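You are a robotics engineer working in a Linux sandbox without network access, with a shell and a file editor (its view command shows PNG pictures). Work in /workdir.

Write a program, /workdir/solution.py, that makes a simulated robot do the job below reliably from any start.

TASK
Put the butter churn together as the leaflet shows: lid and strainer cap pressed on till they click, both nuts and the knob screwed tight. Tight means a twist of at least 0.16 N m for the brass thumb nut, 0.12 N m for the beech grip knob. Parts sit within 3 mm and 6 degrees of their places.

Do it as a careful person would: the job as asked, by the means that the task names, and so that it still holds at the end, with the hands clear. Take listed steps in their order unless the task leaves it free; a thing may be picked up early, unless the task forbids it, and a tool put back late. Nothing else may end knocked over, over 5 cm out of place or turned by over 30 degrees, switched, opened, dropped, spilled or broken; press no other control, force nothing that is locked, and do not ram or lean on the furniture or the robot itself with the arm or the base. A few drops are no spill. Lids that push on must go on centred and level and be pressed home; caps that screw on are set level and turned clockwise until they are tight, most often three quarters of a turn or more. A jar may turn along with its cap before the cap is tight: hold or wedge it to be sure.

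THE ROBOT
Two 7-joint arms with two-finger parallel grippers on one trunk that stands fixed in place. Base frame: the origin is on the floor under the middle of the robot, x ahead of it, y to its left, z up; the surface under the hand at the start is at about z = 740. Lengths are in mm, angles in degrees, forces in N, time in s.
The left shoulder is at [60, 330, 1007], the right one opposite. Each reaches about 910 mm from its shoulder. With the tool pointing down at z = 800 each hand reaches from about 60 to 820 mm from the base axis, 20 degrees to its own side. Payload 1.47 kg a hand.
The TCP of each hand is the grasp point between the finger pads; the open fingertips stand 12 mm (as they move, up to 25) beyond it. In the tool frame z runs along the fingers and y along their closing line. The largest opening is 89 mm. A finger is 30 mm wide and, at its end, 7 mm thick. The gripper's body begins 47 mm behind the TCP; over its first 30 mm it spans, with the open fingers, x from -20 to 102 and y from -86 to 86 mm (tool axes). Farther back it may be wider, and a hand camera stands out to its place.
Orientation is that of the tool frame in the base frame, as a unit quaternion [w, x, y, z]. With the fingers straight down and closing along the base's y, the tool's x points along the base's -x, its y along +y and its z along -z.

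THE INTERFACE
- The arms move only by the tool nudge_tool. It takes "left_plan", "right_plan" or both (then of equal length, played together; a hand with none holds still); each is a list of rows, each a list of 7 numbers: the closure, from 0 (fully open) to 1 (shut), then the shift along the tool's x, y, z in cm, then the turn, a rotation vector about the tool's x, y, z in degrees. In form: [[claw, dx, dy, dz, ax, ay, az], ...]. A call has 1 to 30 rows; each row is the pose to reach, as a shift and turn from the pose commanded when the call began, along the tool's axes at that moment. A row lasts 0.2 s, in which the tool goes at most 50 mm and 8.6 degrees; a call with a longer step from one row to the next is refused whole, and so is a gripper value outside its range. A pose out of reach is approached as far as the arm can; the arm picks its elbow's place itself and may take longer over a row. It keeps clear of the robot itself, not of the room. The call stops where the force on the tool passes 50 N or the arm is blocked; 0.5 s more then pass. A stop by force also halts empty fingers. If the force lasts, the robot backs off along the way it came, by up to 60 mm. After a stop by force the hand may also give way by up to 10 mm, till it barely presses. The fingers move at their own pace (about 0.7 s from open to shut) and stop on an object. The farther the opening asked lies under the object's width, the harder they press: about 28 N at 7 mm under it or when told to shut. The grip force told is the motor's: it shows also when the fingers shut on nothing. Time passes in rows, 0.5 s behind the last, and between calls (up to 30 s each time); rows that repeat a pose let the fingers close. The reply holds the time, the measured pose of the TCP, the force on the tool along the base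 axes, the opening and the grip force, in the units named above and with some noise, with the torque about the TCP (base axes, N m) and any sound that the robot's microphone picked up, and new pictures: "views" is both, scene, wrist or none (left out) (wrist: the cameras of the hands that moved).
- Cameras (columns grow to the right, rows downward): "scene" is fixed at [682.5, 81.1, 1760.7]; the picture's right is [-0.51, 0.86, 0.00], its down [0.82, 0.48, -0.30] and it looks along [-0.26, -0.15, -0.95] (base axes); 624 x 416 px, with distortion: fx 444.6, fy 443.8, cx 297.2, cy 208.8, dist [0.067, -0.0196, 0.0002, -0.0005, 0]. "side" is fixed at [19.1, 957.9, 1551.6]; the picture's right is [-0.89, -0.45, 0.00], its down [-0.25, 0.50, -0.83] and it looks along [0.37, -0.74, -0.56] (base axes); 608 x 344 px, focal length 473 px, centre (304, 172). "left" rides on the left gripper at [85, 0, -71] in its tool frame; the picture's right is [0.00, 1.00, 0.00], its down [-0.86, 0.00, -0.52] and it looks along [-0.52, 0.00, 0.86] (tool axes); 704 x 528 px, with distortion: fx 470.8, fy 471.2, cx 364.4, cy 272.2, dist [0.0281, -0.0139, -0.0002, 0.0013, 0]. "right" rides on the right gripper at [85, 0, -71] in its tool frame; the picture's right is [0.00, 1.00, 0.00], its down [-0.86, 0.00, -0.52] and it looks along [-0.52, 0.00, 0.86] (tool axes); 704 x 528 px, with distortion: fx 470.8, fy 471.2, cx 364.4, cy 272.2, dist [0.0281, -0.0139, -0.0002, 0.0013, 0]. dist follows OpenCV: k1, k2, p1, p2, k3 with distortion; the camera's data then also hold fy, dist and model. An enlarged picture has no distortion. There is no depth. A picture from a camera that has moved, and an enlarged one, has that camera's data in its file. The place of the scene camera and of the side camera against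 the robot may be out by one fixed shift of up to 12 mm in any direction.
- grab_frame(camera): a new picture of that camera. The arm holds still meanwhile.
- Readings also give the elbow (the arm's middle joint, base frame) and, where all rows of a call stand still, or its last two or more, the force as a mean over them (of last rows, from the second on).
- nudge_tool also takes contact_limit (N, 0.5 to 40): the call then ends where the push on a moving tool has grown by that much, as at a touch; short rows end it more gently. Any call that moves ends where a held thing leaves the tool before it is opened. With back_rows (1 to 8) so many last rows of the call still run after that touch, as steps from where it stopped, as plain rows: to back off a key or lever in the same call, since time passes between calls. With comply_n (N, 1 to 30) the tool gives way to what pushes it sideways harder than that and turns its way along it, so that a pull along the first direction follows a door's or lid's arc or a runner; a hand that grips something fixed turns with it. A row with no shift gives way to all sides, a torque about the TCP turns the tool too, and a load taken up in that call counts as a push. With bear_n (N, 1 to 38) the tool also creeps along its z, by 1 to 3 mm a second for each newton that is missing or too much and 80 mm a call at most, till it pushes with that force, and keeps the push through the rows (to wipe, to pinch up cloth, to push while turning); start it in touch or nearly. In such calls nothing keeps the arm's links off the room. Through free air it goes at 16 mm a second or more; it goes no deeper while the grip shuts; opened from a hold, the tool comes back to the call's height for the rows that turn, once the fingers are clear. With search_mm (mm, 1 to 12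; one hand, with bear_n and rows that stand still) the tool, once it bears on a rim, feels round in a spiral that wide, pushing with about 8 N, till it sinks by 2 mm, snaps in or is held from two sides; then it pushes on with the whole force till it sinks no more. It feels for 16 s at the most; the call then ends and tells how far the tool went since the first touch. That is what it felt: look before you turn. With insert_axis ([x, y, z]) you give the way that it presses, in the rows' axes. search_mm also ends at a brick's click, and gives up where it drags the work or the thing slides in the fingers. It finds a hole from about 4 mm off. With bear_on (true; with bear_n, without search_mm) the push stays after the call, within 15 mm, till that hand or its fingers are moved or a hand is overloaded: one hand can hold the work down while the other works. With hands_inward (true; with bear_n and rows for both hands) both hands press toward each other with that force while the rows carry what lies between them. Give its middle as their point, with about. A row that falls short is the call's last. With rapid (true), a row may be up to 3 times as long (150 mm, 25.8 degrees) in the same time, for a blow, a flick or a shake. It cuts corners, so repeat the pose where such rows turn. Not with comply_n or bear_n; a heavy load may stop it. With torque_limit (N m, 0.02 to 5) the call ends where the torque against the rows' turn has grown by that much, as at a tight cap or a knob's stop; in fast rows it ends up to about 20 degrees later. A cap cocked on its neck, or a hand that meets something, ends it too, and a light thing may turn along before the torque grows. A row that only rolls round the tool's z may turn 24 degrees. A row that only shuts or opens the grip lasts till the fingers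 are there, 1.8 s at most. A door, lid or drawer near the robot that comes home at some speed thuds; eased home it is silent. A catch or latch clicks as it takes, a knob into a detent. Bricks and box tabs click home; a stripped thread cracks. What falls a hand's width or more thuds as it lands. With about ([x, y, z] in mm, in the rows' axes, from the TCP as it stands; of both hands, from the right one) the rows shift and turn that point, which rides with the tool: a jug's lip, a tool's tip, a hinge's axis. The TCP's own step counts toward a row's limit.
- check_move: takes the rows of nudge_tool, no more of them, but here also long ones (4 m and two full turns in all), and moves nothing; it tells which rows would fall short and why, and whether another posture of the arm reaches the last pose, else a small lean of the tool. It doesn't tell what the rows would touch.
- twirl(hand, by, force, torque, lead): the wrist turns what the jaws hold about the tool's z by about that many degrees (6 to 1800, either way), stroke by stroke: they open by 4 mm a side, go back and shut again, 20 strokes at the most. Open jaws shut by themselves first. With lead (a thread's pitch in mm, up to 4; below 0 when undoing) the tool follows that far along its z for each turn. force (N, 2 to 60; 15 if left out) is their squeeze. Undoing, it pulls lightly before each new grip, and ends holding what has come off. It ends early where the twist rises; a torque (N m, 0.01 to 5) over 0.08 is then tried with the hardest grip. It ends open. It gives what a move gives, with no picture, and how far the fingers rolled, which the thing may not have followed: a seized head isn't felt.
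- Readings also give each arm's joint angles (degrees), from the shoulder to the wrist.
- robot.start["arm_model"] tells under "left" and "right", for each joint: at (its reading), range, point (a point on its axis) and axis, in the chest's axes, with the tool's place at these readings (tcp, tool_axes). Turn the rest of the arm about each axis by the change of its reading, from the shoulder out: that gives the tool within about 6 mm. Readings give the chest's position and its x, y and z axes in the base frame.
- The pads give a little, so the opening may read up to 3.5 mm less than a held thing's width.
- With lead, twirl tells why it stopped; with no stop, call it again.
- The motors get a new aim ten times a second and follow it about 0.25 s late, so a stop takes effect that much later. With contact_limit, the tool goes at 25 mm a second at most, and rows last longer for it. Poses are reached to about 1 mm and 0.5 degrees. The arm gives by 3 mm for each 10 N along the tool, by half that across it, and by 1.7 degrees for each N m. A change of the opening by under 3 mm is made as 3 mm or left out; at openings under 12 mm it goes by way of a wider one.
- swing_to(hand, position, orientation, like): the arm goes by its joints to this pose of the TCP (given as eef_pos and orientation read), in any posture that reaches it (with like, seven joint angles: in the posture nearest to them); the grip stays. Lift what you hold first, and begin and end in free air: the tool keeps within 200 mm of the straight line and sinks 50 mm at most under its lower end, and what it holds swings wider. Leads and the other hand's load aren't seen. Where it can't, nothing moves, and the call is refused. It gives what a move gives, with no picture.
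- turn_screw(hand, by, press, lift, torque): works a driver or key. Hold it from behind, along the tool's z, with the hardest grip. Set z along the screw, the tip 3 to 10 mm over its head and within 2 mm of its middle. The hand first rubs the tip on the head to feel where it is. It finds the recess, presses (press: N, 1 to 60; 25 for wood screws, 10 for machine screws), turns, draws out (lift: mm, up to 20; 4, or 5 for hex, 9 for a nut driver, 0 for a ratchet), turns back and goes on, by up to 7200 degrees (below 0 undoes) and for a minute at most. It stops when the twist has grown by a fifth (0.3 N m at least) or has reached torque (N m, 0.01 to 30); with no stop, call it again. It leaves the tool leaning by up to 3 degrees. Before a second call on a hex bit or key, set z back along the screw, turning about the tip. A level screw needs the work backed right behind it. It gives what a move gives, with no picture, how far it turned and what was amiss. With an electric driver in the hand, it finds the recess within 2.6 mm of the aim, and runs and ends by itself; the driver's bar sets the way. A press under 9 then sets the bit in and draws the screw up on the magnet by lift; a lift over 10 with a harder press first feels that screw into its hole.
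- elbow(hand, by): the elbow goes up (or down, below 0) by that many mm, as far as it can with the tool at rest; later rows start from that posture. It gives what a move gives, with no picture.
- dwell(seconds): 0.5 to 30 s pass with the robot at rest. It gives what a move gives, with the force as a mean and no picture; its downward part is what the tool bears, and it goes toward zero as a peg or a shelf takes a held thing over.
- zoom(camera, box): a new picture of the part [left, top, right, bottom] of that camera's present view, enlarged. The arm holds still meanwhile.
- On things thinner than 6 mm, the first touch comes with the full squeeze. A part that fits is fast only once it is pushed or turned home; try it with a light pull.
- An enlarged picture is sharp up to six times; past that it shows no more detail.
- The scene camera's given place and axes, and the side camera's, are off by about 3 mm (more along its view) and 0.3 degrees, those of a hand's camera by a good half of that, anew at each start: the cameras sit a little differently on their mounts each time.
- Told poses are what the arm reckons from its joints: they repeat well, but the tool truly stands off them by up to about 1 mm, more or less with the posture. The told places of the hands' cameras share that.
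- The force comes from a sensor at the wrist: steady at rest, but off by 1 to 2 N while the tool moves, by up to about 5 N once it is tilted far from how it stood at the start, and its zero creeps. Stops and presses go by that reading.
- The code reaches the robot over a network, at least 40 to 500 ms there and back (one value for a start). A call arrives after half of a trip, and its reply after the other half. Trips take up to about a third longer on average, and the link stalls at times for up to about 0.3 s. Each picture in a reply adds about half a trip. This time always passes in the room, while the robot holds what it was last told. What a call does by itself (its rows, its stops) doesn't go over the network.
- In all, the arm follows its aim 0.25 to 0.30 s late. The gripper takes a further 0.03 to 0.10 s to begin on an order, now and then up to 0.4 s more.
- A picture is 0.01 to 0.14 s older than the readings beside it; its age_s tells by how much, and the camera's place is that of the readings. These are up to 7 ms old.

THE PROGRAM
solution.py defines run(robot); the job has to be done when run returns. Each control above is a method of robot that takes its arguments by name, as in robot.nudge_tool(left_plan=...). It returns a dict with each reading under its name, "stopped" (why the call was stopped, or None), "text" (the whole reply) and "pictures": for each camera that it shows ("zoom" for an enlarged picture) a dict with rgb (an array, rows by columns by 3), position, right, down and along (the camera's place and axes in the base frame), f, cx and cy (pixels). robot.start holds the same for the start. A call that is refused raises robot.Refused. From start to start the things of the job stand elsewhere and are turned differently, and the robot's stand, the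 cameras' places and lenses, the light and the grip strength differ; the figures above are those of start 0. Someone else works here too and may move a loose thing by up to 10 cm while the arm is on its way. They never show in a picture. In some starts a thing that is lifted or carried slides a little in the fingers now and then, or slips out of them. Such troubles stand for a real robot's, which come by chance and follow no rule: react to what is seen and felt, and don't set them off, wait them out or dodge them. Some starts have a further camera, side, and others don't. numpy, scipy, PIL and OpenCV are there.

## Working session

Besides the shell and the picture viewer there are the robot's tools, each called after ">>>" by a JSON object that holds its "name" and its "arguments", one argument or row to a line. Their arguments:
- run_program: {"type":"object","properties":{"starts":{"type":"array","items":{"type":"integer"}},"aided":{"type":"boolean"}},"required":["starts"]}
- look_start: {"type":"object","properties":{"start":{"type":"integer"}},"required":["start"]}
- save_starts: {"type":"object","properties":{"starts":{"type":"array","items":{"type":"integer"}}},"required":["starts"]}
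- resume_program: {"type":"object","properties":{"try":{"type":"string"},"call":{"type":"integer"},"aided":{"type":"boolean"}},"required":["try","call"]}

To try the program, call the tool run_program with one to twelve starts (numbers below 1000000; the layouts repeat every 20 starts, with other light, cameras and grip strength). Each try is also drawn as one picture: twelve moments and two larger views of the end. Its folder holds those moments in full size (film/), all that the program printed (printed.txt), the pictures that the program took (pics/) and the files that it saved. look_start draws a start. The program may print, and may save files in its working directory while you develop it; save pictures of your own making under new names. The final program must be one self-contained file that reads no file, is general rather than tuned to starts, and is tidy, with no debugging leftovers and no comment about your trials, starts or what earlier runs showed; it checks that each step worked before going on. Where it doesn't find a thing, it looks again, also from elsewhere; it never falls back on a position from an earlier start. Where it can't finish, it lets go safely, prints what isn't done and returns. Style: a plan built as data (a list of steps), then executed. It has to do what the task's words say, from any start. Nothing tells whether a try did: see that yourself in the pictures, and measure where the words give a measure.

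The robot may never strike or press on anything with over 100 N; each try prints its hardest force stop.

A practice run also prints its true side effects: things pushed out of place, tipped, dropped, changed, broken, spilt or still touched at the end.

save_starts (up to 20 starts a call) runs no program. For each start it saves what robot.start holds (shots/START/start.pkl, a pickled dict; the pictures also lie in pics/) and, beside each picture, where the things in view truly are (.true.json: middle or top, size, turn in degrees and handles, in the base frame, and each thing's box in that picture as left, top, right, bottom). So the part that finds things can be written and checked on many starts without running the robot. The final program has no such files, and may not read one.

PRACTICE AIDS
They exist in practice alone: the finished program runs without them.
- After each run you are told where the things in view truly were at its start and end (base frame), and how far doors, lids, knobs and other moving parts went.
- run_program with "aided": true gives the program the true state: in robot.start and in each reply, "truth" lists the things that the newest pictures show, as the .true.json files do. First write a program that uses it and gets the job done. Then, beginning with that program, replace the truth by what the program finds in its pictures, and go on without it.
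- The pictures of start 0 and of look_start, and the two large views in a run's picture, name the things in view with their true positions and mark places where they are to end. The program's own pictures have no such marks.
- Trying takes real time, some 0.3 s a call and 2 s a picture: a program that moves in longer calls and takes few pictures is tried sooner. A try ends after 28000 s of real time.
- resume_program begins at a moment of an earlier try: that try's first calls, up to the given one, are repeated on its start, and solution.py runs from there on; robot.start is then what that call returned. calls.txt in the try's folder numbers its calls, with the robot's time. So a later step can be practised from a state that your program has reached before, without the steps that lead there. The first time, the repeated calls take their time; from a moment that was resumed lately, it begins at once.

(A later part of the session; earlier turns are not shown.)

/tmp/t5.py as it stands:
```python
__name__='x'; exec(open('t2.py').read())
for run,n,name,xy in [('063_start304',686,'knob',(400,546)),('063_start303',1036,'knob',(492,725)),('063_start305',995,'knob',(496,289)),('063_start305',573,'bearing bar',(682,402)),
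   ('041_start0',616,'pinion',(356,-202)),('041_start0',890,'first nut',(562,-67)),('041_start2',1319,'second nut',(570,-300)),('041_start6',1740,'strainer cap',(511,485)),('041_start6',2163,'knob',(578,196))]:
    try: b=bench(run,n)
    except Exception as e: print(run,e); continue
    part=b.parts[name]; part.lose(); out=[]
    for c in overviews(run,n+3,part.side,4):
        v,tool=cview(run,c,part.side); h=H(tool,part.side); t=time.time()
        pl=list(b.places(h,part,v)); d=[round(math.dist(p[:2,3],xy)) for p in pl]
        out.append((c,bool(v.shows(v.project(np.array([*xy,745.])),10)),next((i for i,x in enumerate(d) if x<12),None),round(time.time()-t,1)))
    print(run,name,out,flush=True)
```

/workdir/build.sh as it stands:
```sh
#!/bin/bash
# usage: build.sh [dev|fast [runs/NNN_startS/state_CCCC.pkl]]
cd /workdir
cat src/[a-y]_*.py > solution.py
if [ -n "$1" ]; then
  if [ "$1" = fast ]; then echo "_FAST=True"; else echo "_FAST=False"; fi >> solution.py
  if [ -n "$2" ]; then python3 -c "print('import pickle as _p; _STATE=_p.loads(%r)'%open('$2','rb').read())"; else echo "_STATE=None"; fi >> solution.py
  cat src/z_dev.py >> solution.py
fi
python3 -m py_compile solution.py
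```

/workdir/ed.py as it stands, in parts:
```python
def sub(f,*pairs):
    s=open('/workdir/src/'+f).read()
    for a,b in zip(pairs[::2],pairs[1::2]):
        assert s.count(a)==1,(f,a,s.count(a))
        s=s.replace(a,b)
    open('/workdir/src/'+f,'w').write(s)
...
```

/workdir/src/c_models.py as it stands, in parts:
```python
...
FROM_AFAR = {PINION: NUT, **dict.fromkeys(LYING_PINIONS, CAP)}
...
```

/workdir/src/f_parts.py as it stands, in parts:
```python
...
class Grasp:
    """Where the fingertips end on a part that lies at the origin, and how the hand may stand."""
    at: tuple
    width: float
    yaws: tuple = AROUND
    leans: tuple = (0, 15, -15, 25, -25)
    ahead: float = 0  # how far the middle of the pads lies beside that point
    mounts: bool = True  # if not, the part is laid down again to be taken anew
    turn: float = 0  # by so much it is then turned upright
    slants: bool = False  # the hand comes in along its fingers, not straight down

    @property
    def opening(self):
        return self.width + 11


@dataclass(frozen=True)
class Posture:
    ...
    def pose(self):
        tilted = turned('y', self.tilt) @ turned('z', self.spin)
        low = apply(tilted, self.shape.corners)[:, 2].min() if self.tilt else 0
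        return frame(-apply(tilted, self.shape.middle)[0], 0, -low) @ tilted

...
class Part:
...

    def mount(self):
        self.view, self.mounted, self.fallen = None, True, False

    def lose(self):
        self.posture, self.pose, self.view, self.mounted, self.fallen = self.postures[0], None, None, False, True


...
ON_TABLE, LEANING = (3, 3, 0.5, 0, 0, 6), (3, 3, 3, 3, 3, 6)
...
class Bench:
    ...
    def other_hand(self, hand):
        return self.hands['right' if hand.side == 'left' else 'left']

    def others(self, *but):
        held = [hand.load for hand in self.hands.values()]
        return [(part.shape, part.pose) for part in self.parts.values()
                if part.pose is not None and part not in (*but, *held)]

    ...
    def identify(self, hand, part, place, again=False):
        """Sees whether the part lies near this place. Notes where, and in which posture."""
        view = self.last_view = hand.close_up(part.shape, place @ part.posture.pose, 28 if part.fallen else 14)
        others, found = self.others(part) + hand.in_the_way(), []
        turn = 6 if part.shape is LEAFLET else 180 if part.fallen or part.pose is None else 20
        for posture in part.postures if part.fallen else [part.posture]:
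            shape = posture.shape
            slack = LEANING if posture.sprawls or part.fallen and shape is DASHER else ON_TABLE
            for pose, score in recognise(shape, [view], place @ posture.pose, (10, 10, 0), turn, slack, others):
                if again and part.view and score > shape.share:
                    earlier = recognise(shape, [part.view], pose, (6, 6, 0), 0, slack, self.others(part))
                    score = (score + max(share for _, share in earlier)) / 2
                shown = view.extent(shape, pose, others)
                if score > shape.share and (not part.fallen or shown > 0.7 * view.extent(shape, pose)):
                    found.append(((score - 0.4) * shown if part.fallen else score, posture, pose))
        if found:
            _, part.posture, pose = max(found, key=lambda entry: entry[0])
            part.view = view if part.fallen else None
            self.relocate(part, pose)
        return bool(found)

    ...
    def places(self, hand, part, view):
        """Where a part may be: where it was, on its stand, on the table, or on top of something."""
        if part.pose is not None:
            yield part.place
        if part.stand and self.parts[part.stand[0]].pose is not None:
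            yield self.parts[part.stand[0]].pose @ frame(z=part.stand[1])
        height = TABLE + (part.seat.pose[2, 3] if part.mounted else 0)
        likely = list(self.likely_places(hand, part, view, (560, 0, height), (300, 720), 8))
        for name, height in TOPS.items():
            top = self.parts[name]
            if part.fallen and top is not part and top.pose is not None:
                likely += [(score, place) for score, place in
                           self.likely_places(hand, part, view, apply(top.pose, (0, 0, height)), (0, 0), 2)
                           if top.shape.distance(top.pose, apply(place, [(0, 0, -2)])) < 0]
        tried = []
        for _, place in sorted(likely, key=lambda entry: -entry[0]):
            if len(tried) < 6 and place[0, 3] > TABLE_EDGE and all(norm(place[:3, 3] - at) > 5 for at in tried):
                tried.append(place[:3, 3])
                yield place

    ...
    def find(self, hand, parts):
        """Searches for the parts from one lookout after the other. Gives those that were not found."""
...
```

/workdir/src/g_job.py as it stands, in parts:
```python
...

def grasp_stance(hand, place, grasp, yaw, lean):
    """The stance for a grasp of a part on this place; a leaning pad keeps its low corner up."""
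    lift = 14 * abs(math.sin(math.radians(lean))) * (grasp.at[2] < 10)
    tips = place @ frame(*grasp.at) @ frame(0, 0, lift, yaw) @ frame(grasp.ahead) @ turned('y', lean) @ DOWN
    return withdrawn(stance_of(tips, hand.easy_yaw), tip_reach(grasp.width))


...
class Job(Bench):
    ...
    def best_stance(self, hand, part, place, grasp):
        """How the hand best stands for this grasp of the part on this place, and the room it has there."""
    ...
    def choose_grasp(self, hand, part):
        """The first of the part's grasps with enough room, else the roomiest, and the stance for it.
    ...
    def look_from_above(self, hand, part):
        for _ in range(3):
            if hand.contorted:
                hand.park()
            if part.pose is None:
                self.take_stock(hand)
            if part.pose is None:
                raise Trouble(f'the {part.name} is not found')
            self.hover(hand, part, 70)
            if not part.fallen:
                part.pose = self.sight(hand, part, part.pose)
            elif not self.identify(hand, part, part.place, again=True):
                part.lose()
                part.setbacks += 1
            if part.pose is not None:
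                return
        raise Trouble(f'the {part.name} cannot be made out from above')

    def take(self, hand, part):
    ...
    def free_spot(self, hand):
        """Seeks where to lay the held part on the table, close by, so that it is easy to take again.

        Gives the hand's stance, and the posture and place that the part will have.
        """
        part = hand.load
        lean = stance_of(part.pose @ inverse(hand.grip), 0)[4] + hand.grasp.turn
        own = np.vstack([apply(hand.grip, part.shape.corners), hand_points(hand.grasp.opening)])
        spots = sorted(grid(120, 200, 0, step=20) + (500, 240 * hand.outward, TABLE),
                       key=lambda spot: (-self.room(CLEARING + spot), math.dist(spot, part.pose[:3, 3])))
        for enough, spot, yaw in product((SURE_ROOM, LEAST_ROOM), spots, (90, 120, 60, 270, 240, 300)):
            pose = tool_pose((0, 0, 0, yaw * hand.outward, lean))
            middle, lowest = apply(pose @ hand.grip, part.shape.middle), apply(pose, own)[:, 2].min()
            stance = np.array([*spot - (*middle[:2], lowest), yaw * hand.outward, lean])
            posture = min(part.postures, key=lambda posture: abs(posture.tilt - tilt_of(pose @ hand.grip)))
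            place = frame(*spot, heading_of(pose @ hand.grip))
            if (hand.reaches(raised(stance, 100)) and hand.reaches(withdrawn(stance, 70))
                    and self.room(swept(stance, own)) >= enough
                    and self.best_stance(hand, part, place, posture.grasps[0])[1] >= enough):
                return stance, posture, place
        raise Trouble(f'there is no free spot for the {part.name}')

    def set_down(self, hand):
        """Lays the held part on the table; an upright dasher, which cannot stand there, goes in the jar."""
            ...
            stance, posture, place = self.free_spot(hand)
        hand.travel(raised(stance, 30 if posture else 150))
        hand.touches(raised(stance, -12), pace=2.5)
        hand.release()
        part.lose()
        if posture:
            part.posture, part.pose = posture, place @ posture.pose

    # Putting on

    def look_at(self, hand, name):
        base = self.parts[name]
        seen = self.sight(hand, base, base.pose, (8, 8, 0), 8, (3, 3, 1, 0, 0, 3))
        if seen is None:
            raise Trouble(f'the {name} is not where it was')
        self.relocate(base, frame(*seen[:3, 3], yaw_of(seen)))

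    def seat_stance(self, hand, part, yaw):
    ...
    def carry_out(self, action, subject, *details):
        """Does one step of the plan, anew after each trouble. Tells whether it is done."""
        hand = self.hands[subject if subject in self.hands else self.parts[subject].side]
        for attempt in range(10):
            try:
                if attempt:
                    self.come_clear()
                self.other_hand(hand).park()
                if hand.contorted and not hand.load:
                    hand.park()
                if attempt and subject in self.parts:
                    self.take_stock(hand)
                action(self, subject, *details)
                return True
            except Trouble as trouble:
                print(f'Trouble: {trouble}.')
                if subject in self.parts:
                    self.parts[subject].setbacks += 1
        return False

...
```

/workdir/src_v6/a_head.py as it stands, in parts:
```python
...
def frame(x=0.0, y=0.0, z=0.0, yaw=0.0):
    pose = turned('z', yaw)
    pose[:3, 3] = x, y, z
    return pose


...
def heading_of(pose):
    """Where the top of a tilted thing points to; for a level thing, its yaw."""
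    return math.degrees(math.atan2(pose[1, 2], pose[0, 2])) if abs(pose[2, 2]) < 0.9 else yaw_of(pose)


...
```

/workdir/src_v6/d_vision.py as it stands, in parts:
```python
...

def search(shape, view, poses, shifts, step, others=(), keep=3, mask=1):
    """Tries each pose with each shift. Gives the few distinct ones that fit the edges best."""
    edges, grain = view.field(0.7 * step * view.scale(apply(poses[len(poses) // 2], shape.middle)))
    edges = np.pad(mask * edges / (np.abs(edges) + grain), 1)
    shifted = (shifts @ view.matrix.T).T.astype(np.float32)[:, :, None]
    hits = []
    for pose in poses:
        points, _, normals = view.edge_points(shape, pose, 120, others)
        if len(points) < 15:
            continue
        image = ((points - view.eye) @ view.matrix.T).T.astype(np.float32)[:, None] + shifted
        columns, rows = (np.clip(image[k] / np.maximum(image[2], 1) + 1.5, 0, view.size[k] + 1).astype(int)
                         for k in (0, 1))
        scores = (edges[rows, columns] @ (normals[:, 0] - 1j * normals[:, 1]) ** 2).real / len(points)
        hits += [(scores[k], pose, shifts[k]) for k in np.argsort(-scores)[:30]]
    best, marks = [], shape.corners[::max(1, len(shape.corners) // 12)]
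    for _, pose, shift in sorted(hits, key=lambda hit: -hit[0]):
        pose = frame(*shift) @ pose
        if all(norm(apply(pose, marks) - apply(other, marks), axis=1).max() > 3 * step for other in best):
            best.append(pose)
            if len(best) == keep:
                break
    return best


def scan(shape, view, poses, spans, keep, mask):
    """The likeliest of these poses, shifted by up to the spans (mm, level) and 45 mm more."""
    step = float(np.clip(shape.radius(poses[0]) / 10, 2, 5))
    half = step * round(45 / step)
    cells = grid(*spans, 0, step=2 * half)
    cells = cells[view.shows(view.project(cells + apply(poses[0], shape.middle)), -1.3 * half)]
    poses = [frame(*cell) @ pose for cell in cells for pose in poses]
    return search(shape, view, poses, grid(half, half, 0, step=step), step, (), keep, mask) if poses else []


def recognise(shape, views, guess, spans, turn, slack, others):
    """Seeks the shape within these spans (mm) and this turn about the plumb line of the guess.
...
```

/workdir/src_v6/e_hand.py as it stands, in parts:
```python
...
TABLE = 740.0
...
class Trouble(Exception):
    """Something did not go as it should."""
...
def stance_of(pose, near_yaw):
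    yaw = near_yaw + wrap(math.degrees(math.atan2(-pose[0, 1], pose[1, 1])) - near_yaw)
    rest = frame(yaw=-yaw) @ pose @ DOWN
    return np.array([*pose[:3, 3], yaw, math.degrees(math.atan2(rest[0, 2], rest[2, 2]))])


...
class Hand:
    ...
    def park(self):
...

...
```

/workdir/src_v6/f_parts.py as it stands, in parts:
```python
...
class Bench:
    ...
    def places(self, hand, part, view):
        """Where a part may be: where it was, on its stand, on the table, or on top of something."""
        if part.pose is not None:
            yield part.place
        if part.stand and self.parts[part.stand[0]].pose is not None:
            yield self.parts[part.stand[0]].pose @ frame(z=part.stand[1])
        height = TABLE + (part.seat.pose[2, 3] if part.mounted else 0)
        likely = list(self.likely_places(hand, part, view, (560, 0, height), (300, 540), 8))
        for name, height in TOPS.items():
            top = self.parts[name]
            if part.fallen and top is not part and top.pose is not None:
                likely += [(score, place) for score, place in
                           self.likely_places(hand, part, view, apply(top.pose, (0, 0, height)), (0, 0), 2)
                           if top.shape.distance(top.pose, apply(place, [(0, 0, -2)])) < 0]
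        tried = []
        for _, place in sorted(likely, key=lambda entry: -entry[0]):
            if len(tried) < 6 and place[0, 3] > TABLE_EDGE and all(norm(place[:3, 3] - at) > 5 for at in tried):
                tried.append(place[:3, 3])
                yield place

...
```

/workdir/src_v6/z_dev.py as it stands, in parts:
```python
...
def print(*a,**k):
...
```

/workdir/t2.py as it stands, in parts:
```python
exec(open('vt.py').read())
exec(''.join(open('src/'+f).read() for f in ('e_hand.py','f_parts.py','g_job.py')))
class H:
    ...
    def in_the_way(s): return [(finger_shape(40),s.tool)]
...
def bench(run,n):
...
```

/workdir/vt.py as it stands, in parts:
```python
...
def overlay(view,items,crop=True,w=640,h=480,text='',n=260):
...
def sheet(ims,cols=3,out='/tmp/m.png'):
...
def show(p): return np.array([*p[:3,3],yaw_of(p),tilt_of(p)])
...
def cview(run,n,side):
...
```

View /tmp/m1.png

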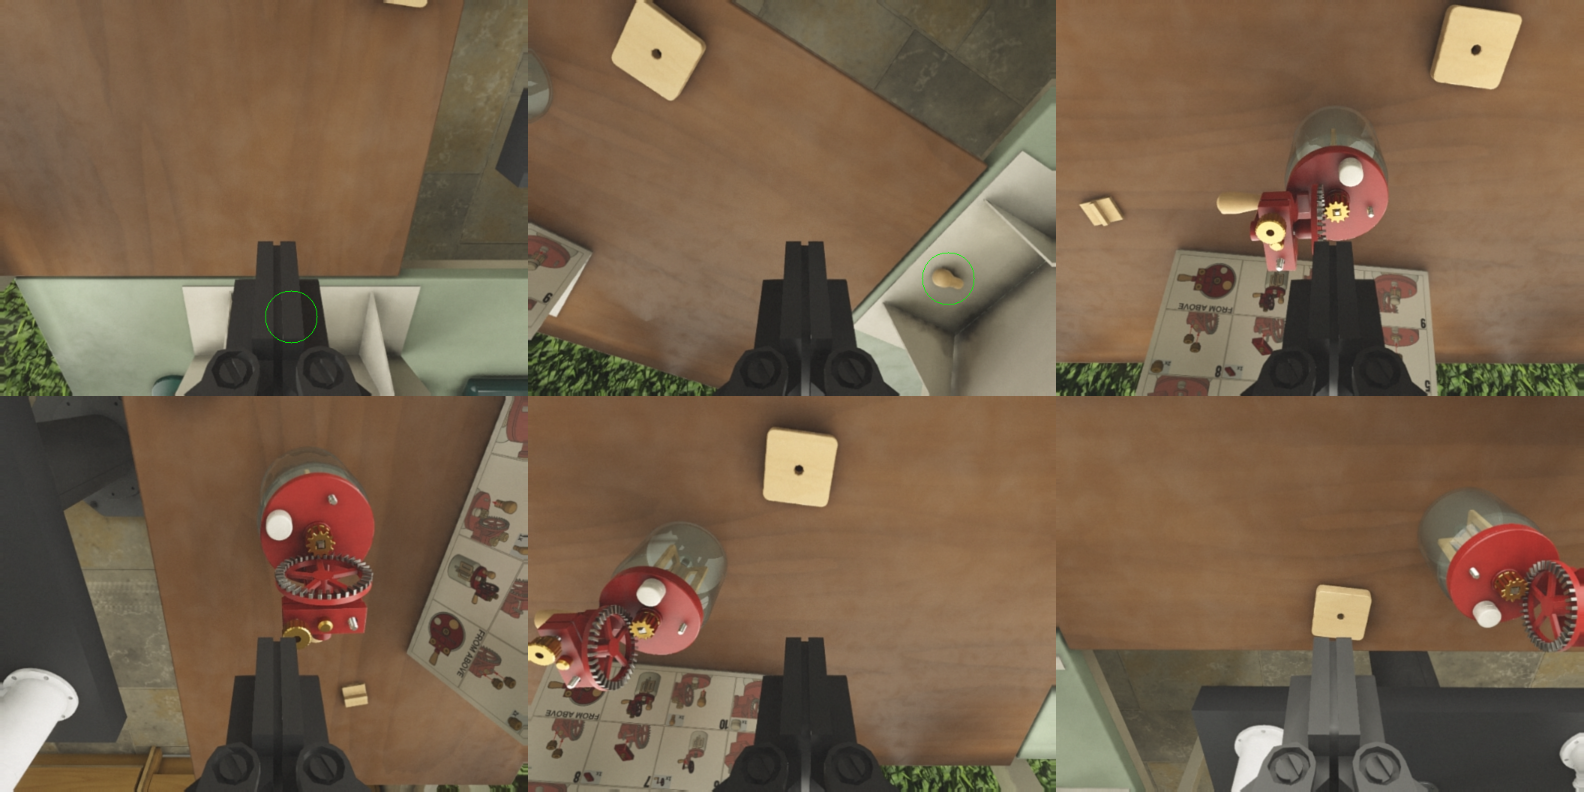

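```bash
cd /workdir && python3 - <<'E'
from ed import *
sub('f_parts.py',"(560, 0, height), (300, 720), 8)","(560, 0, height), (300, 540), 8)",
"""        for posture in part.postures if part.fallen else [part.posture]:
            shape = FROM_AFAR.get(posture.shape, posture.shape)
            count = 36 if posture.tilt else 12
""","""        looks = {(FROM_AFAR.get(posture.shape, posture.shape), posture.tilt, posture.spin): posture
                 for posture in part.possible_postures}
        for (shape, tilt, _), posture in looks.items():
            count = 36 if posture.sprawls else 24 if tilt % 180 else 12
""",
"""        for posture in part.postures if part.fallen else [part.posture]:
            shape = posture.shape
""","""        for posture in part.possible_postures:
            shape = posture.shape
""",
"""    def mount(self):
""","""    @property
    def possible_postures(self):
        return self.postures if self.fallen else [self.posture]

    def mount(self):
""")
sub('g_job.py',"""        part = hand.load
        lean = stance_of(part.pose""","""        part = hand.load
        owner = self.hands[part.side]
        lean = stance_of(part.pose""",
"(500, 240 * hand.outward, TABLE)","(500, 240 * owner.outward, TABLE)",
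"self.best_stance(hand, part, place, posture.grasps[0])","self.best_stance(owner, part, place, posture.grasps[0])",
"""    # Putting on
""","""    def bring_over(self, part):
        \"\"\"Has the other hand fetch a part that has fallen to its side of the table.\"\"\"
        owner = self.hands[part.side]
        helper = self.other_hand(owner)
        owner.park()
        if part.pose is None and self.find(helper, [part]):
            raise Trouble(f'the {part.name} is not found')
        if part.pose[1, 3] * helper.outward > FAR_SIDE:
            self.take(helper, part)
            self.set_down(helper)
        helper.park()

    # Putting on
""",
"""            if part.pose is None:
                raise Trouble(f'the {name} is not found')
            if part.mounted:
""","""            if part.pose is None or part.pose[1, 3] * hand.outward < -FAR_SIDE:
                self.bring_over(part)
            if part.mounted:
""",
"""                self.other_hand(hand).park()
                if hand.contorted""","""                if other.load:
                    self.set_down(other)
                other.park()
                if hand.contorted""",
"""        for attempt in range(10):
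""","""        other = self.other_hand(hand)
        for attempt in range(10):
""",
"""

def grasp_stance(""","""FAR_SIDE = 100.0  # a part that lies this far over the middle is fetched by the other hand


def grasp_stance(""")
E
sed -n 1,12p src/g_job.py; timeout 560 python3 /tmp/t5.py
```

```text
# ---------------------------------------------------------------- the job

# Where a part is tried, one after the other, if it bears on the rim of its seat.
TAPS = [(0, 0), *(apply(frame(yaw=yaw), (1.3, 0, 0))[:2] for yaw in (90, 270, 30, 210, 150, 330))]
FAR_SIDE = 100.0  # a part that lies this far over the middle is fetched by the other hand


def grasp_stance(hand, place, grasp, yaw, lean):
    """The stance for a grasp of a part on this place; a leaning pad keeps its low corner up."""
    lift = 14 * abs(math.sin(math.radians(lean))) * (grasp.at[2] < 10)
    tips = place @ frame(*grasp.at) @ frame(0, 0, lift, yaw) @ frame(grasp.ahead) @ turned('y', lean) @ DOWN
063_start304 knob [(693, True, 4, 3.9), (711, True, None, 4.3), (728, False, None, 6.5), (740, False, None, 5.4)]
063_start303 knob [(1043, True, None, 4.0), (1062, True, None, 4.1), (1080, False, None, 7.5), (1092, False, None, 5.7)]
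063_start305 knob [(1000, True, 0, 5.3), (1012, True, 0, 3.7), (1022, True, 0, 5.0), (1032, True, 0, 6.0)]
063_start305 bearing bar [(581, False, None, 7.7), (595, False, None, 4.7), (605, False, None, 5.6), (615, False, None, 8.6)]
041_start0 pinion [(624, True, 0, 10.5), (652, True, 0, 8.7), (668, True, 0, 9.7), (686, True, 0, 6.2)]
041_start0 first nut [(899, True, 1, 8.0), (932, True, 1, 6.1), (948, False, None, 3.7), (956, False, None, 4.7)]
041_start2 second nut [(1328, True, 0, 6.7), (1375, True, 0, 7.8), (1400, True, 0, 11.8), (1423, True, 0, 12.6)]
041_start6 strainer cap [(1749, True, 0, 15.1), (1779, True, 0, 14.0), (1808, True, 0, 16.1), (1838, True, 0, 18.8)]
041_start6 knob [(2169, True, 0, 11.2), (2193, True, 0, 10.4), (2219, True, 0, 10.2), (2242, True, 0, 11.7)]
```

```bash
cd /workdir && cat > /tmp/t7.py <<'E'
__name__='x'; exec(open('t2.py').read())
import inspect
src=open('src/d_vision.py').read()
i=src.index('def search('); j=src.index('def scan(')
exec(src[i:j].replace('for _, pose, shift in sorted','for sc, pose, shift in sorted').replace('best.append(pose)','best.append(pose); LOG.append((round(float(sc),2),*pose[:2,3].round().astype(int).tolist(),int(heading_of(pose))))'))
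run='063_start304'
b=bench(run,686); part=b.parts['knob']; part.lose()
for c in (693,711,762):
    v,tool=cview(run,c,'left'); h=H(tool,'left')
    mask=v.mask(h.in_the_way()+b.others(part),741); po=part.postures[-1]
    for count in (24,36):
        LOG=[]; scan(po.shape,v,[frame(560,0,740,y)@po.pose for y in np.arange(count)*360/count],(300,540),8,mask); print(c,count,LOG)
E
python3 /tmp/t7.py
```

```text
693 24 [(0.33, 304, 376, 105), (0.32, 297, 487, -90), (0.31, 297, 465, 89), (0.31, 294, 436, 89), (0.3, 300, 375, 89), (0.3, 316, 223, 75), (0.3, 297, 453, 89), (0.29, 297, 470, -90)]
693 36 [(0.38, 301, 376, 100), (0.34, 298, 436, 100), (0.32, 297, 487, -90), (0.31, 297, 465, 89), (0.3, 297, 453, 89), (0.29, 301, 446, -100), (0.29, 301, 406, -100), (0.29, 301, 281, -100)]
711 24 [(0.46, 545, 484, 29), (0.41, 565, 452, 29), (0.4, 549, 492, -59), (0.4, 574, 448, 119), (0.37, 699, 473, -165), (0.37, 655, 455, 29), (0.37, 580, 436, 15), (0.36, 691, 485, -150)]
711 36 [(0.46, 545, 484, 29), (0.41, 565, 452, 29), (0.4, 609, 469, -160), (0.4, 700, 471, -170), (0.4, 549, 492, -59), (0.4, 574, 448, 119), (0.39, 581, 436, 19), (0.37, 655, 455, 29)]
762 24 [(0.38, 302, 290, -90), (0.38, 262, 160, -15), (0.38, 344, 179, 180), (0.37, 264, 128, 29), (0.37, 327, 116, 75), (0.36, 305, 123, -165), (0.36, 262, 138, 15), (0.35, 217, 252, 0)]
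762 36 [(0.4, 263, 135, 19), (0.39, 307, 287, -100), (0.38, 261, 158, -10), (0.38, 344, 179, 180), (0.37, 306, 120, -170), (0.36, 307, 112, 100), (0.36, 267, 128, 29), (0.35, 325, 113, 70)]
```

```bash
cd /workdir && sed -i 's/(560, 0, height), (300, 540), 8)/(560, 0, height), (300, 590), 8)/' src/f_parts.py && sed -i 's/(300,540)/(300,590)/' /tmp/t7.py && python3 /tmp/t7.py | cut -c1-150
```

```text
693 24 [(0.6, 371, 544, 0), (0.52, 660, 544, 0), (0.52, 502, 563, 89), (0.51, 253, 603, -15), (0.5, 244, 602, 0), (0.5, 369, 540, 15), (0.49, 295, 602
693 36 [(0.6, 371, 544, 0), (0.54, 535, 564, 80), (0.52, 660, 544, 0), (0.52, 502, 563, 89), (0.51, 253, 601, -10), (0.5, 244, 597, 10), (0.5, 371, 54
711 24 [(0.88, 374, 547, 0), (0.81, 375, 543, 15), (0.55, 380, 528, 29), (0.5, 375, 557, -15), (0.49, 380, 569, -30), (0.46, 545, 484, 29), (0.46, 837
711 36 [(0.89, 374, 545, 10), (0.75, 374, 544, 0), (0.62, 378, 538, 19), (0.58, 374, 555, -10), (0.55, 380, 528, 29), (0.49, 378, 565, -19), (0.46, 38
762 24 [(0.9, 374, 541, 0), (0.76, 375, 537, 15), (0.57, 383, 522, 29), (0.53, 375, 545, -15), (0.52, 387, 513, 45), (0.51, 380, 563, -30), (0.51, 378
762 36 [(0.9, 374, 541, 0), (0.67, 374, 542, 10), (0.66, 377, 534, 10), (0.59, 372, 532, 19), (0.59, 386, 518, 40), (0.59, 374, 552, -10), (0.59, 374,
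```

```bash
cd /workdir; ./lg 063_start305 100 | grep -E "STEP" | awk '$1>=540'; ./lg 063_start304 100 | grep -E "STEP" | awk '$1>=100 && $1<340'; ls runs/063_start305/state* | tr '\n' ' '
```

```text
 556 1444 STEP put_on ('bearing bar',)
 628 1590 STEP put_on ('bearing bar',)
 688 1702 STEP put_on ('bearing bar',)
 726 1780 STEP put_on ('bearing bar',)
 750 1832 STEP put_on ('bearing bar',)
 755 1844 STEP put_on ('first nut',)
 781 1877 STEP put_on ('first nut',)
 784 1881 STEP put_on ('second nut',)
 810 1914 STEP put_on ('second nut',)
 869 2036 STEP put_on ('strainer cap',)
 896 2072 STEP put_on ('strainer cap',)
 961 2210 STEP press_home ('strainer cap', 0, 16, 385)
 979 2236 STEP put_on ('knob',)
1034 2313 STEP put_on ('knob',)
1186 2537 STEP put_on ('knob',)
1317 2748 STEP put_on ('knob',)
1453 2974 STEP put_on ('knob',)
 116 230 STEP put_on ('washer',)
 181 331 STEP put_on ('washer',)
 258 452 STEP put_on ('washer',)
 305 531 STEP put_on ('washer',)
 331 570 STEP put_on ('washer',)
runs/063_start305/state_0005.pkl runs/063_start305/state_0024.pkl runs/063_start305/state_0041.pkl runs/063_start305/state_0064.pkl runs/063_start305/state_0089.pkl runs/063_start305/state_0111.pkl runs/063_start305/state_0154.pkl runs/063_start305/state_0180.pkl runs/063_start305/state_0269.pkl runs/063_start305/state_0433.pkl runs/063_start305/state_0533.pkl runs/063_start305/state_0556.pkl runs/063_start305/state_0628.pkl runs/063_start305/state_0688.pkl runs/063_start305/state_0726.pkl runs/063_start305/state_0750.pkl runs/063_start305/state_0755.pkl runs/063_start305/state_0781.pkl runs/063_start305/state_0784.pkl runs/063_start305/state_0810.pkl runs/063_start305/state_0869.pkl runs/063_start305/state_0896.pkl runs/063_start305/state_0961.pkl runs/063_start305/state_0979.pkl runs/063_start305/state_1034.pkl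 runs/063_start305/state_1186.pkl runs/063_start305/state_1317.pkl runs/063_start305/state_1453.pkl 
```

```bash
cd /workdir && ./build.sh fast runs/063_start305/state_0628.pkl && echo "del PLAN[1:]" >> solution.py
```

```text
(no output)
```

>>> {"name": "resume_program", "arguments": {
  "try": "063_start305",
  "call": 628,
  "aided": true
}}

```text
start 305: the program ran to its end; ended at 2044 s after 186 calls; force stops 0; side effects: none; picture: runs/065_start305/film.png
truly, at the start (base frame, mm): glass churn jar middle [462.0, 33.0, 811.0], turned -92.0 degrees; beech dasher middle [443.0, 157.0, 828.0], turned -76.0 degrees; brass washer middle [616.0, -301.0, 755.0], turned -98.0 degrees; brass pinion middle [393.0, -83.0, 748.0], turned -101.0 degrees; crank wheel middle [628.0, -144.0, 795.0], turned -68.0 degrees; red bearing bar middle [533.0, -142.0, 749.0], turned 15.0 degrees; red churn lid middle [596.0, 242.0, 786.0], turned -98.0 degrees; brass thumb nut middle [449.0, -193.0, 748.0], turned -96.0 degrees; brass thumb nut middle [528.0, -256.0, 748.0], turned -117.0 degrees; white strainer cap middle [429.0, 301.0, 748.0], turned -107.0 degrees; beech grip knob middle [603.0, 363.0, 768.0], turned -81.0 degrees; dasher block middle [443.0, 157.0, 753.0], turned -96.0 degrees; washer rest middle [616.0, -301.0, 747.0], turned -98.0 degrees
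truly, at the end (base frame, mm): glass churn jar middle [462.0, 33.0, 811.0], turned -92.0 degrees; beech dasher middle [462.0, 33.0, 830.0], turned -88.0 degrees; brass washer middle [463.0, 34.0, 892.0], turned -131.0 degrees; brass pinion middle [203.0, 119.0, 54.0], turned 29.0 degrees; crank wheel middle [462.0, -34.0, 925.0], turned -179.0 degrees; red bearing bar middle [463.0, -20.0, 951.0], turned -90.0 degrees; red churn lid middle [462.0, 28.0, 917.0], turned -90.0 degrees; brass thumb nut middle [449.0, -193.0, 748.0], turned -96.0 degrees; brass thumb nut middle [528.0, -256.0, 748.0], turned -117.0 degrees; white strainer cap middle [429.0, 301.0, 748.0], turned -107.0 degrees; beech grip knob middle [603.0, 363.0, 768.0], turned -81.0 degrees; dasher block middle [443.0, 158.0, 753.0], turned -96.0 degrees; washer rest middle [616.0, -301.0, 747.0], turned -98.0 degrees
Trouble: the bearing bar is not found.
The churn is put together.
```

```bash
cd /workdir && ./lg 065_start305 170 | grep -v "none " | grep -v "touch\[\]" | cut -c1-170 | head -60; ./build.sh fast runs/063_start304/state_0181.pkl && echo "del PLAN[1:]" >> solution.py
```

```text
 629 1599 STEP put_on ('bearing bar',)
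 631 1604 choose bearing bar tilt 0 [18.0] [684.4 402.1 769.7 153.8 0. ]
 643 1627 found lid 0.66 [462.6 34.2 872.7 -89.4 0. ] TRUE [462. 33.5 870. -90. 0. ]
 644 1627 found block 0.45 [449.9 157.5 740.1 83.7 0. ] TRUE [443. 158. 740. -96. 0.]
 645 1627 found knob 0.82 [604.1 364.2 740.5 2.2 0. ] TRUE [603. 363. 740. -81. 0.]
 646 1627 found strainer cap 0.91 [430. 302. 740.4 0.7 0. ] TRUE [429. 301. 740. -107. 0.]
 646 1627 PRINT Trouble: the bearing bar is not found.
 659 1640 found rest 0.90 [615.3 -298.6 742.8 81.8 0. ] TRUE [616. -301. 740. -98. 0.]
 660 1640 found first nut 0.73 [528.3 -254.1 740.1 -0.1 0. ] TRUE [528. -256. 740. -117. 0.]
 666 1640 MISS bearing bar 0.00 [463.1 -18.9 939.8 -179.4 0. ] TRUE [713. -158. 734. -14. 135.]
 673 1640 MISS pinion 0.00 [462.6 34.2 905.3 90.9 0. ] TRUE [203. 119. 46. 29. 0.]
 690 1698 found second nut 0.79 [447.9 -192.6 740.3 -1.3 0. ] TRUE [449. -193. 740. -96. 0.]
 691 1698 MISS bearing bar 0.00 [463.1 -18.9 939.8 -179.4 0. ] TRUE [713. -158. 734. -14. 135.]
 692 1698 found bearing bar 0.31 0.38 0.75 0.50 [705.5 -155.9 756.3 166.2 134. ] TRUE [713. -158. 734. -14. 135.]
 693 1698 MISS pinion 0.00 [462.6 34.2 905.3 90.9 0. ] TRUE [203. 119. 46. 29. 0.]
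 702 1744 found lid 0.72 [461.5 33.1 872.3 -89.9 0. ] TRUE [462. 33.5 870. -90. 0. ]
 703 1744 MISS pinion 0.17 [461.2 33.2 895. 110.2 0.1] TRUE [203. 119. 46. 29. 0.]
 714 1786 MISS pinion 0.00 [461.5 33.1 904.9 90.5 0. ] TRUE [203. 119. 46. 29. 0.]
 725 1825 MISS pinion 0.00 [461.5 33.1 904.9 90.5 0. ] TRUE [203. 119. 46. 29. 0.]
 736 1868 MISS pinion 0.00 [461.5 33.1 904.9 90.5 0. ] TRUE [203. 119. 46. 29. 0.]
 742 1868 STEP put_on ('bearing bar',)
 745 1901 right swing_to ['hand', 'position', 'orientation', 'like'] [] [390.5 -339.9 1085.5 -159.9 -0.2] F [0.4 0.9 -0.8] w 0.0 J [37. -34. -28. 124. -15. 87. -6.]
 745 1901 choose bearing bar tilt 134 [-inf, 6.7] [704.9 -155.7 764.4 -13.8 -25. ]
 748 1909 found bearing bar 0.34 0.39 0.95 0.75 0.75 0.75 0.75 0.42 [705.7 -155.9 756.4 166.2 134. ] TRUE [713. -158. 734. -14. 135.]
 748 1909 choose bearing bar tilt 134 [-inf, 6.5] [705.1 -155.8 764.5 -13.8 -25. ]
 751 1919 took bearing bar w 70.0 drawn [0. 0. 0.]
 753 1923 free_spot (([620. , -112.6, 765.8, -90. , -25. ]), 134, ([620., -120., 740., -90., 0.]))
 759 1940 choose bearing bar tilt 134 [18.0] [620. -127.8 764.4 -270. -25. ]
 762 1945 right [] ['right hand out of reach, approached as far as the arm can: row 2 (row 2: the arm is stretched; short by 4.0 mm and 8.0 degrees)'] [619.4 -95.2 1030.9
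 762 1945 SHORT right goal [620. -127.8 1085. -270. -25. ] at [619.4 -95.2 1030.9 -97.6 -24.9] J [38. 58. -34. 22. 6. 116. -64.] clock: 1944.9 | left_eef_pos: [390.2, 340
 763 1946 right [] ['right hand out of reach, approached as far as the arm can: row 1 (row 1: the arm is stretched; short by 3.0 mm and 7.0 degrees)'] [618.2 -95.8 1031.1
 764 1950 right swing_to ['hand', 'position', 'orientation', 'like'] [] [619.8 -128.1 1085.2 -269.8 -24.8] F [0.7 1. -0.8] w 88.8 J [11. 19. -1. 78. 25. 80. 96.]
 766 1952 found bearing bar 0.30 0.40 0.81 0.38 [622.2 -113.7 756.4 89.9 134. ] TRUE [621. -120. 734. -90. 135.]
 766 1952 choose bearing bar tilt 134 [18.0] [622.2 -128.7 764.4 -270.1 -25. ]
 769 1960 took bearing bar w 70.0 drawn [0. 0. 0.]
 771 1965 free_spot (([620. , -133.7, 766.4, -90. , 55. ]), 90, ([620., -120., 740., 90., 0.]))
 778 1983 choose bearing bar tilt 90 [18.0] [620. -116.2 764.4 -90. -25. ]
 783 1992 found bearing bar 0.89 0.42 0.37 0.47 [619.8 -128.2 739.5 90.4 0. ] TRUE [620. -129. 740. -90. 0.]
 783 1992 choose bearing bar tilt 0 [18.0] [619.8 -128.2 768.9 -179.6 0. ]
 786 2000 right [] ['right hand out of reach, approached as far as the arm can: row 3 (row 3: the arm is stretched; short by 3.0 mm and 7.0 degrees)'] [618.6 -119. 1059. 
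 786 2000 SHORT right goal [619.8 -128.2 1085. -179.6 0. ] at [618.6 -119. 1059. -104.8 -20.4] J [28. 54. -0. 20. -17. 119. -54.] clock: 1999.5 | left_eef_pos: [390.3, 34
 787 2000 right [] ['right hand out of reach, approached as far as the arm can: row 1 (row 1: the arm is stretched; short by 3.0 mm and 4.0 degrees)'] [616.3 -119.8 1059.
 788 2002 right swing_to ['hand', 'position', 'orientation', 'like'] [] [619.9 -127.8 1085.4 -179.7 -0. ] F [0.3 0.9 -0.7] w 36.4 J [20. 27. -1. 62. 0. 91. 19.]
 791 2008 sight bearing bar 0.77 [619.9 -128.8 739. 90.5 0. ] TRUE [620. -129. 740. -90. 0.]
 792 2010 took bearing bar w 26.0 drawn [0. 0. 0.]
 797 2018 grip bearing bar 0.84 d [0.7 0. -0.2] [0. -0.8 0.1] at [-1.5 0. 26.1] SLID w 26.0 F 23.8 [462.8 -20.3 1010. 90.4 0.7] TRUE [462. -21. 1011. -90. 1.]
 798 2018 sight lid 0.82 [463.7 34.1 870.7 -89.8 0. ] TRUE [462. 33.5 870. -90. 0. ]
 802 2027 grip bearing bar 0.64 d [0. -0. -0.2] [0. 0.1 -0. ] at [-0.8 0. 25.9] w 26.0 F 24.0 [464. -19.1 941.6 90.4 0.2] TRUE [463. -20. 942. -90. 0.]
 802 2027 miss ('bearing bar', ([0.1, -0.1, -1.4]))
 802 2027 lower_onto ('bearing bar', True, 'off', ([0.1, -0.1, -1.4]), ([464.5, -19. , 971.7, -179.5, 0.5]), ([0.6, 0.8, -0.7]))
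 806 2032 sight lid 0.80 [463.8 34.1 871. -89.9 0. ] TRUE [462. 33.5 870. -90. 0. ]
 807 2032 sight bearing bar 0.79 [464.9 -18.9 941.8 90.4 0.5] TRUE [463. -20. 942. -90. 0.]
 814 2044 PRINT The churn is put together.
```

>>> {"name": "resume_program", "arguments": {
  "try": "063_start304",
  "call": 181,
  "aided": true
}}

```text
start 304: the program ran to its end; ended at 1541 s after 620 calls; force stops 0; side effects: none; picture: runs/066_start304/film.png
truly, at the start (base frame, mm): glass churn jar middle [481.0, 15.0, 811.0], turned -92.0 degrees; beech dasher middle [383.0, 223.0, 828.0], turned -80.0 degrees; brass washer middle [607.0, -257.0, 755.0], turned -105.0 degrees; brass pinion middle [456.0, -95.0, 748.0], turned -99.0 degrees; crank wheel middle [565.0, -127.0, 795.0], turned -112.0 degrees; red bearing bar middle [388.0, -164.0, 749.0], turned 15.0 degrees; red churn lid middle [625.0, 304.0, 786.0], turned -90.0 degrees; brass thumb nut middle [465.0, -250.0, 748.0], turned -98.0 degrees; brass thumb nut middle [399.0, -326.0, 748.0], turned -115.0 degrees; white strainer cap middle [505.0, 296.0, 748.0], turned -119.0 degrees; beech grip knob middle [406.0, 329.0, 768.0], turned -86.0 degrees; dasher block middle [383.0, 223.0, 753.0], turned -100.0 degrees; washer rest middle [607.0, -257.0, 747.0], turned -105.0 degrees
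truly, at the end (base frame, mm): glass churn jar middle [477.0, 4.0, 811.0], turned -61.0 degrees; beech dasher middle [477.0, 4.0, 830.0], turned -62.0 degrees; brass washer middle [486.0, -12.0, 893.0], turned 45.0 degrees; brass pinion middle [456.0, -95.0, 748.0], turned -99.0 degrees; crank wheel middle [565.0, -127.0, 795.0], turned -112.0 degrees; red bearing bar middle [388.0, -164.0, 749.0], turned 15.0 degrees; red churn lid middle [480.0, -1.0, 917.0], turned -60.0 degrees; brass thumb nut middle [465.0, -250.0, 748.0], turned -98.0 degrees; brass thumb nut middle [399.0, -326.0, 748.0], turned -115.0 degrees; white strainer cap middle [505.0, 296.0, 748.0], turned -119.0 degrees; beech grip knob middle [406.0, 329.0, 768.0], turned -86.0 degrees; dasher block middle [383.0, 222.0, 753.0], turned -100.0 degrees; washer rest middle [607.0, -257.0, 747.0], turned -105.0 degrees
Trouble: the fingers shut to 26 mm on the washer.
Trouble: something is in the way of the right hand.
Trouble: the fingers shut to 26 mm on the washer.
Trouble: the fingers shut to 26 mm on the washer.
Trouble: the fingers shut to 26 mm on the washer.
Trouble: something is in the way of the right hand.
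Trouble: the washer is caught.
Trouble: something is in the way of the right hand.
Trouble: the washer is caught.
Trouble: something is in the way of the right hand.
Not done: put on: washer.
```

```bash
cd /workdir; for d in runs/0{40,45,59,60,61,63}_*; do echo "$(basename $d) L $(grep -E 'grip (lid|knob|strainer)' $d/log.txt | sed -E 's/.* F ([0-9.]+).*/\1/' | head -3 | tr '\n' ' ') R $(grep -E 'grip (pinion|bearing|first)' $d/log.txt | sed -E 's/.* F ([0-9.]+).*/\1/' | head -3| tr '\n' ' ') T $(grep -E ' tighten ' $d/log.txt | sed -E "s/.*tighten \(([0-9.]+), 'F', ([0-9.]+).*/\1@\2/" | tr '\n' ' ')"; done
```

```text
040_start108 L 22.0 21.6 21.7  R 21.9 21.5 22.0  T 0.19@21.3 0.22@21.8 0.21@22.5 
045_start200 L 28.1 28.4 28.3  R 28.1 28.1 28.1  T 0.23@28.0 0.28@27.5 0.2@27.7 
045_start201 L 27.5 27.6 27.9  R 27.7 27.9 28.1  T 0.23@27.8 0.24@27.5 0.19@28.4 
045_start202 L 22.6 21.7 21.7  R 22.0 21.2 21.0  T 0.17@21.4 0.21@21.5 0.19@21.6 
045_start204 L 28.3 27.7 28.0  R 28.2 27.8 28.1  T 0.23@27.7 0.24@27.9 0.2@27.9 
045_start205 L 27.7 27.9 27.8  R 28.2 27.9 28.1  T 0.24@28.0 0.22@27.7 0.22@27.7 
045_start206 L 27.8 28.5 27.9  R 27.6 28.1 27.7  T 0.23@28.1 0.25@27.8 0.2@28.0 
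059_start207 L 27.9 28.1 27.7  R 27.7 28.1 27.7  T 0.23@27.7 0.24@28.1 0.2@28.0 
059_start208 L 27.9 27.6 27.7  R 27.8 27.2 28.1  T 0.25@27.8 0.24@27.9 0.19@28.3 
059_start209 L 23.4 23.3 23.6  R 24.0 23.7 23.5  T 0.23@23.8 0.25@23.9 0.18@23.4 
059_start210 L 24.8 24.6 24.8  R 25.0 24.8 24.7  T 0.24@24.4 0.22@25.4 0.2@24.9 
059_start211 L 27.6 27.9 27.9  R 27.9 27.7 28.1  T 0.24@27.6 0.22@28.1 0.2@28.1 
059_start212 L 27.8 28.4 28.1  R 27.9 28.0 27.7  T 0.24@28.4 0.24@28.1 0.18@27.8 
060_start213 L 28.1 28.1 28.2  R 28.2 28.1 27.9  T 0.29@28.4 0.27@28.1 0.23@27.7 
060_start214 L 28.0 28.3 28.2  R 27.7 28.4 27.7  T 0.24@27.8 0.25@28.0 0.2@27.8 
060_start215 L 27.9 27.5 28.0  R 28.0 27.7 28.0  T 0.23@28.0 0.22@28.1 0.21@28.4 
060_start216 L 27.5 27.8 27.8  R 28.1 27.5 28.0  T 0.22@27.3 0.24@27.7 0.21@27.8 
060_start217 L 28.5 27.7 28.1  R 27.6 27.7 27.8  T 0.26@28.3 0.23@27.5 0.19@28.2 
060_start218 L 27.2 27.8 28.0  R 28.3 28.3 28.1  T 0.25@28.1 0.23@28.0 0.21@27.8 
061_start219 L 27.8 27.8 28.1  R 27.6 27.7 27.9  T 0.22@27.8 0.27@27.9 0.21@27.3 
061_start220 L 27.6 28.2 28.2  R 28.4 27.8 27.4  T 0.23@27.6 0.31@28.1 0.21@27.9 
061_start221 L  R  T 
061_start222 L 27.9 27.9 27.9  R 28.1 28.4 28.1  T 0.24@28.1 0.24@27.5 0.19@27.9 
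061_start223 L 28.4 28.4 28.3  R 27.7 28.0 28.1  T 0.22@27.1 0.22@27.6 0.2@27.8 
061_start224 L 27.9 28.2 28.2  R 27.4 27.4 27.6  T 0.26@28.0 0.25@27.8 0.19@28.0 
063_start300 L 27.7 27.8 27.8  R 28.1 28.1 27.5  T 
063_start301 L 28.3 28.1 28.2  R 27.7 28.0  T 
063_start302 L 27.8 28.1 28.1  R 28.0 27.7 28.3  T 
063_start303 L 19.8 19.8 20.2  R 20.6 19.1 19.6  T 
063_start304 L 27.9 27.9 28.2  R 27.9 28.1 27.7  T 
063_start305 L 23.6 24.1 23.5  R  T 
```

```bash
cd /workdir && for d in 040_start108 045_start202 059_start209 059_start210 061_start219; do grep -E ' tighten ' runs/$d/log.txt | cut -c1-200; done; ls -d runs/046* runs/039*; cat runs/046*/printed.txt | cut -c1-250 | head -40
```

```text
 365   604   tighten (0.19, 'F', 21.3, '10 17 -1 -1 -1 1 8 4 0 -2 10 14 15 12 11 10 9 4 3 -2 7 17 -1 -1')
 491   834   tighten (0.22, 'F', 21.8, '6 7 -1 0 0 -2 14 14 9 9 12 8 7 2 -4 8 15 22 14 14 12 5 0 0')
 634  1153   tighten (0.21, 'F', 22.5, '-1 -2 -2 -1 -1 -2 -2 0 0 6 -1 -2 0 -14 -2 -2 -2 -2 -3 13 12 19 -2 -1')
 386   656   tighten (0.17, 'F', 21.4, '4 15 1 0 0 0 5 7 1 -5 9 15 17 13 9 11 9 7 1 0 8 13 1 1')
 549   943   tighten (0.21, 'F', 21.5, '9 8 0 1 1 0 11 17 16 14 12 11 7 5 3 -6 11 17 18 14 13 9 0 0')
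 688  1228   tighten (0.19, 'F', 21.6, '-3 -2 -2 -3 -3 -3 -3 -2 -8 -2 -3 -3 -3 -1 4 6 10 11 13 12 15 16 -3 -3')
 378   725   tighten (0.23, 'F', 23.8, '3 22 13 16 14 12 4 7 0 10 16 19 22 20 14 12 14 1 1 1 2 24 1 2')
 467   933   tighten (0.25, 'F', 23.9, '0 0 -1 0 1 1 -1 1 0 1 -1 0 0 1 -4 0 0 1 1 2 16 26 1 1')
 602  1208   tighten (0.18, 'F', 23.4, '-4 -1 -1 1 0 -1 -2 -3 -2 -1 -2 -2 -10 -1 -2 -1 -1 -3 9 9 13 17 -2 -1')
 320   541   tighten (0.24, 'F', 24.4, '10 3 9 0 -1 -1 -1 19 16 11 10 10 7 0 -3 10 15 19 15 13 9 23 -1 0')
 446   762   tighten (0.22, 'F', 25.4, '9 11 -1 -1 -2 -3 11 18 20 14 14 10 9 3 2 -4 10 13 20 12 11 10 0 -1')
 600  1032   tighten (0.2, 'F', 24.9, '-2 -2 -2 -4 1 -2 -1 -3 -2 -1 -2 -3 -7 -1 -2 -2 -2 -1 6 9 12 18 -1 -2')
 303   530   tighten (0.22, 'F', 27.8, '-8 1 0 1 1 2 20 23 20 19 15 11 10 5 2 5 16 20 20 22 16 15 0 -1')
 407   733   tighten (0.27, 'F', 27.9, '-1 2 0 -1 -1 0 0 -14 17 15 13 12 4 6 0 9 17 17 21 19 14 27 0 1')
 542   982   tighten (0.21, 'F', 27.3, '1 1 0 0 3 0 1 -1 1 1 1 0 -8 1 0 0 0 -1 12 13 14 21 1 0')
runs/039_start108
runs/046_start202
start (-31.0, -87.0) [ 489.2  -15.1  989.1 -177.6   -0. ]
free 0.0 (-31.0, -87.0)
shut 0.0 (-31.0, -87.0) 22.8
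0 0.03 (-31.0, -87.0) 22.8 -156.3
1 0.02 (-31.0, -87.0) 22.8 -159.2
2 -0.01 (-31.0, -87.0) 22.4 -162.2
3 0.09 (-31.0, -87.0) 22.4 -165.3
4 0.16 (-31.0, -87.0) 22.4 -168.3
5 0.16 (-33.0, -88.0) 22.4 -171.1
6 0.14 (-33.0, -88.0) 22.8 -174.1
7 0.13 (-34.0, -88.0) 22.8 -177.3
8 0.11 (-34.0, -88.0) 22.8 -180.0
9 0.09 (-34.0, -88.0) 22.8 -183.3
10 0.06 (-34.0, -88.0) 22.8 -186.1
11 0.05 (-34.0, -88.0) 22.8 -189.6
12 0.05 (-34.0, -88.0) 22.8 -192.2
13 0.03 (-34.0, -88.0) 22.4 -195.3
14 0.09 (-34.0, -88.0) 22.4 -198.1
15 0.17 (-34.0, -88.0) 22.4 -201.1
open (-34.0, -88.0)
slow 0.14 (-35.0, -88.0)
slow 0.15 (-36.0, -88.0)
slow 0.17 (-36.0, -88.0)
pace 1.5 0.0 (-37.0, -88.0)
pace 3 0.09 (-37.0, -88.0)
pace 8 0.02 (-37.0, -88.0)
pace 16 0.08 (-37.0, -89.0)
pace 24 0.02 (-37.0, -88.0)
rapid (-37.0, -88.0)
twirl clock: 721.1 | left_eef_pos: [519.9, 83.4, 917.1] | left_orientation: [0.275, 0.642, 0.663, -0.27] | left_ft_force: [-2.2, 1.7, 1.9] | left_mean force: [-2.33, 1.83, 1.87] | left_wrist_torque: [-0.06, -0.16, 0.13] | left_gripper_width: 5.6 | le
```

```bash
cd /workdir && cat > /tmp/t8.py <<'E'
__name__='x'; exec(open('t2.py').read())
run='063_start305'
b=bench(run,995); part=b.parts['knob']; ims=[]
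for c in (1004,1006,1008,1014,1016,1025):
    v,tool=cview(run,c,'left'); h=H(tool,'left'); h.close_up=lambda *a:v
    part.lose(); r=b.identify(h,part,frame(499,286,740))
    sc=[round(max(s for _,s in recognise(p.shape,[v],frame(499,286,740)@p.pose,(10,10,0),180,ON_TABLE,h.in_the_way())),2) for p in part.postures]
    print(c,r,part.posture.tilt,r and show(part.place),sc)
    if r: ims.append(overlay(v,[(part.shape,part.pose)],w=400,h=300))
h.stance=np.zeros(5)
print(b.choose_grasp(h,part))
sheet(ims,3,'/tmp/m1.png')
E
python3 /tmp/t8.py | cut -c1-400
```

```text
1004 True 180 [496.39 290.35 739.95   1.     0.  ] [0.22, 0.83, 0.23]
1006 True 180 [496.4  290.31 740.02   0.91   0.  ] [0.22, 0.84, 0.31]
1008 True 180 [496.4  290.35 739.96   0.74   0.  ] [0.22, 0.83, 0.21]
1014 True 180 [496.32 290.06 739.94   0.72   0.  ] [0.38, 0.77, 0.25]
1016 True 180 [496.33 290.05 739.94   0.8    0.  ] [0.38, 0.76, 0.25]
1025 True 180 [496.04 289.75 740.19   0.47   0.  ] [0.21, 0.81, 0.37]
(Grasp(at=(0, 0, 1.7), width=30, yaws=(0, 30, 60, 90, 120, 150, 180, 210, 240, 270, 300, 330), leans=(-20,), ahead=5, mounts=False, turn=77, slants=False), array([499.02, 288.06, 769.82, 150.47, -20.  ]))
```

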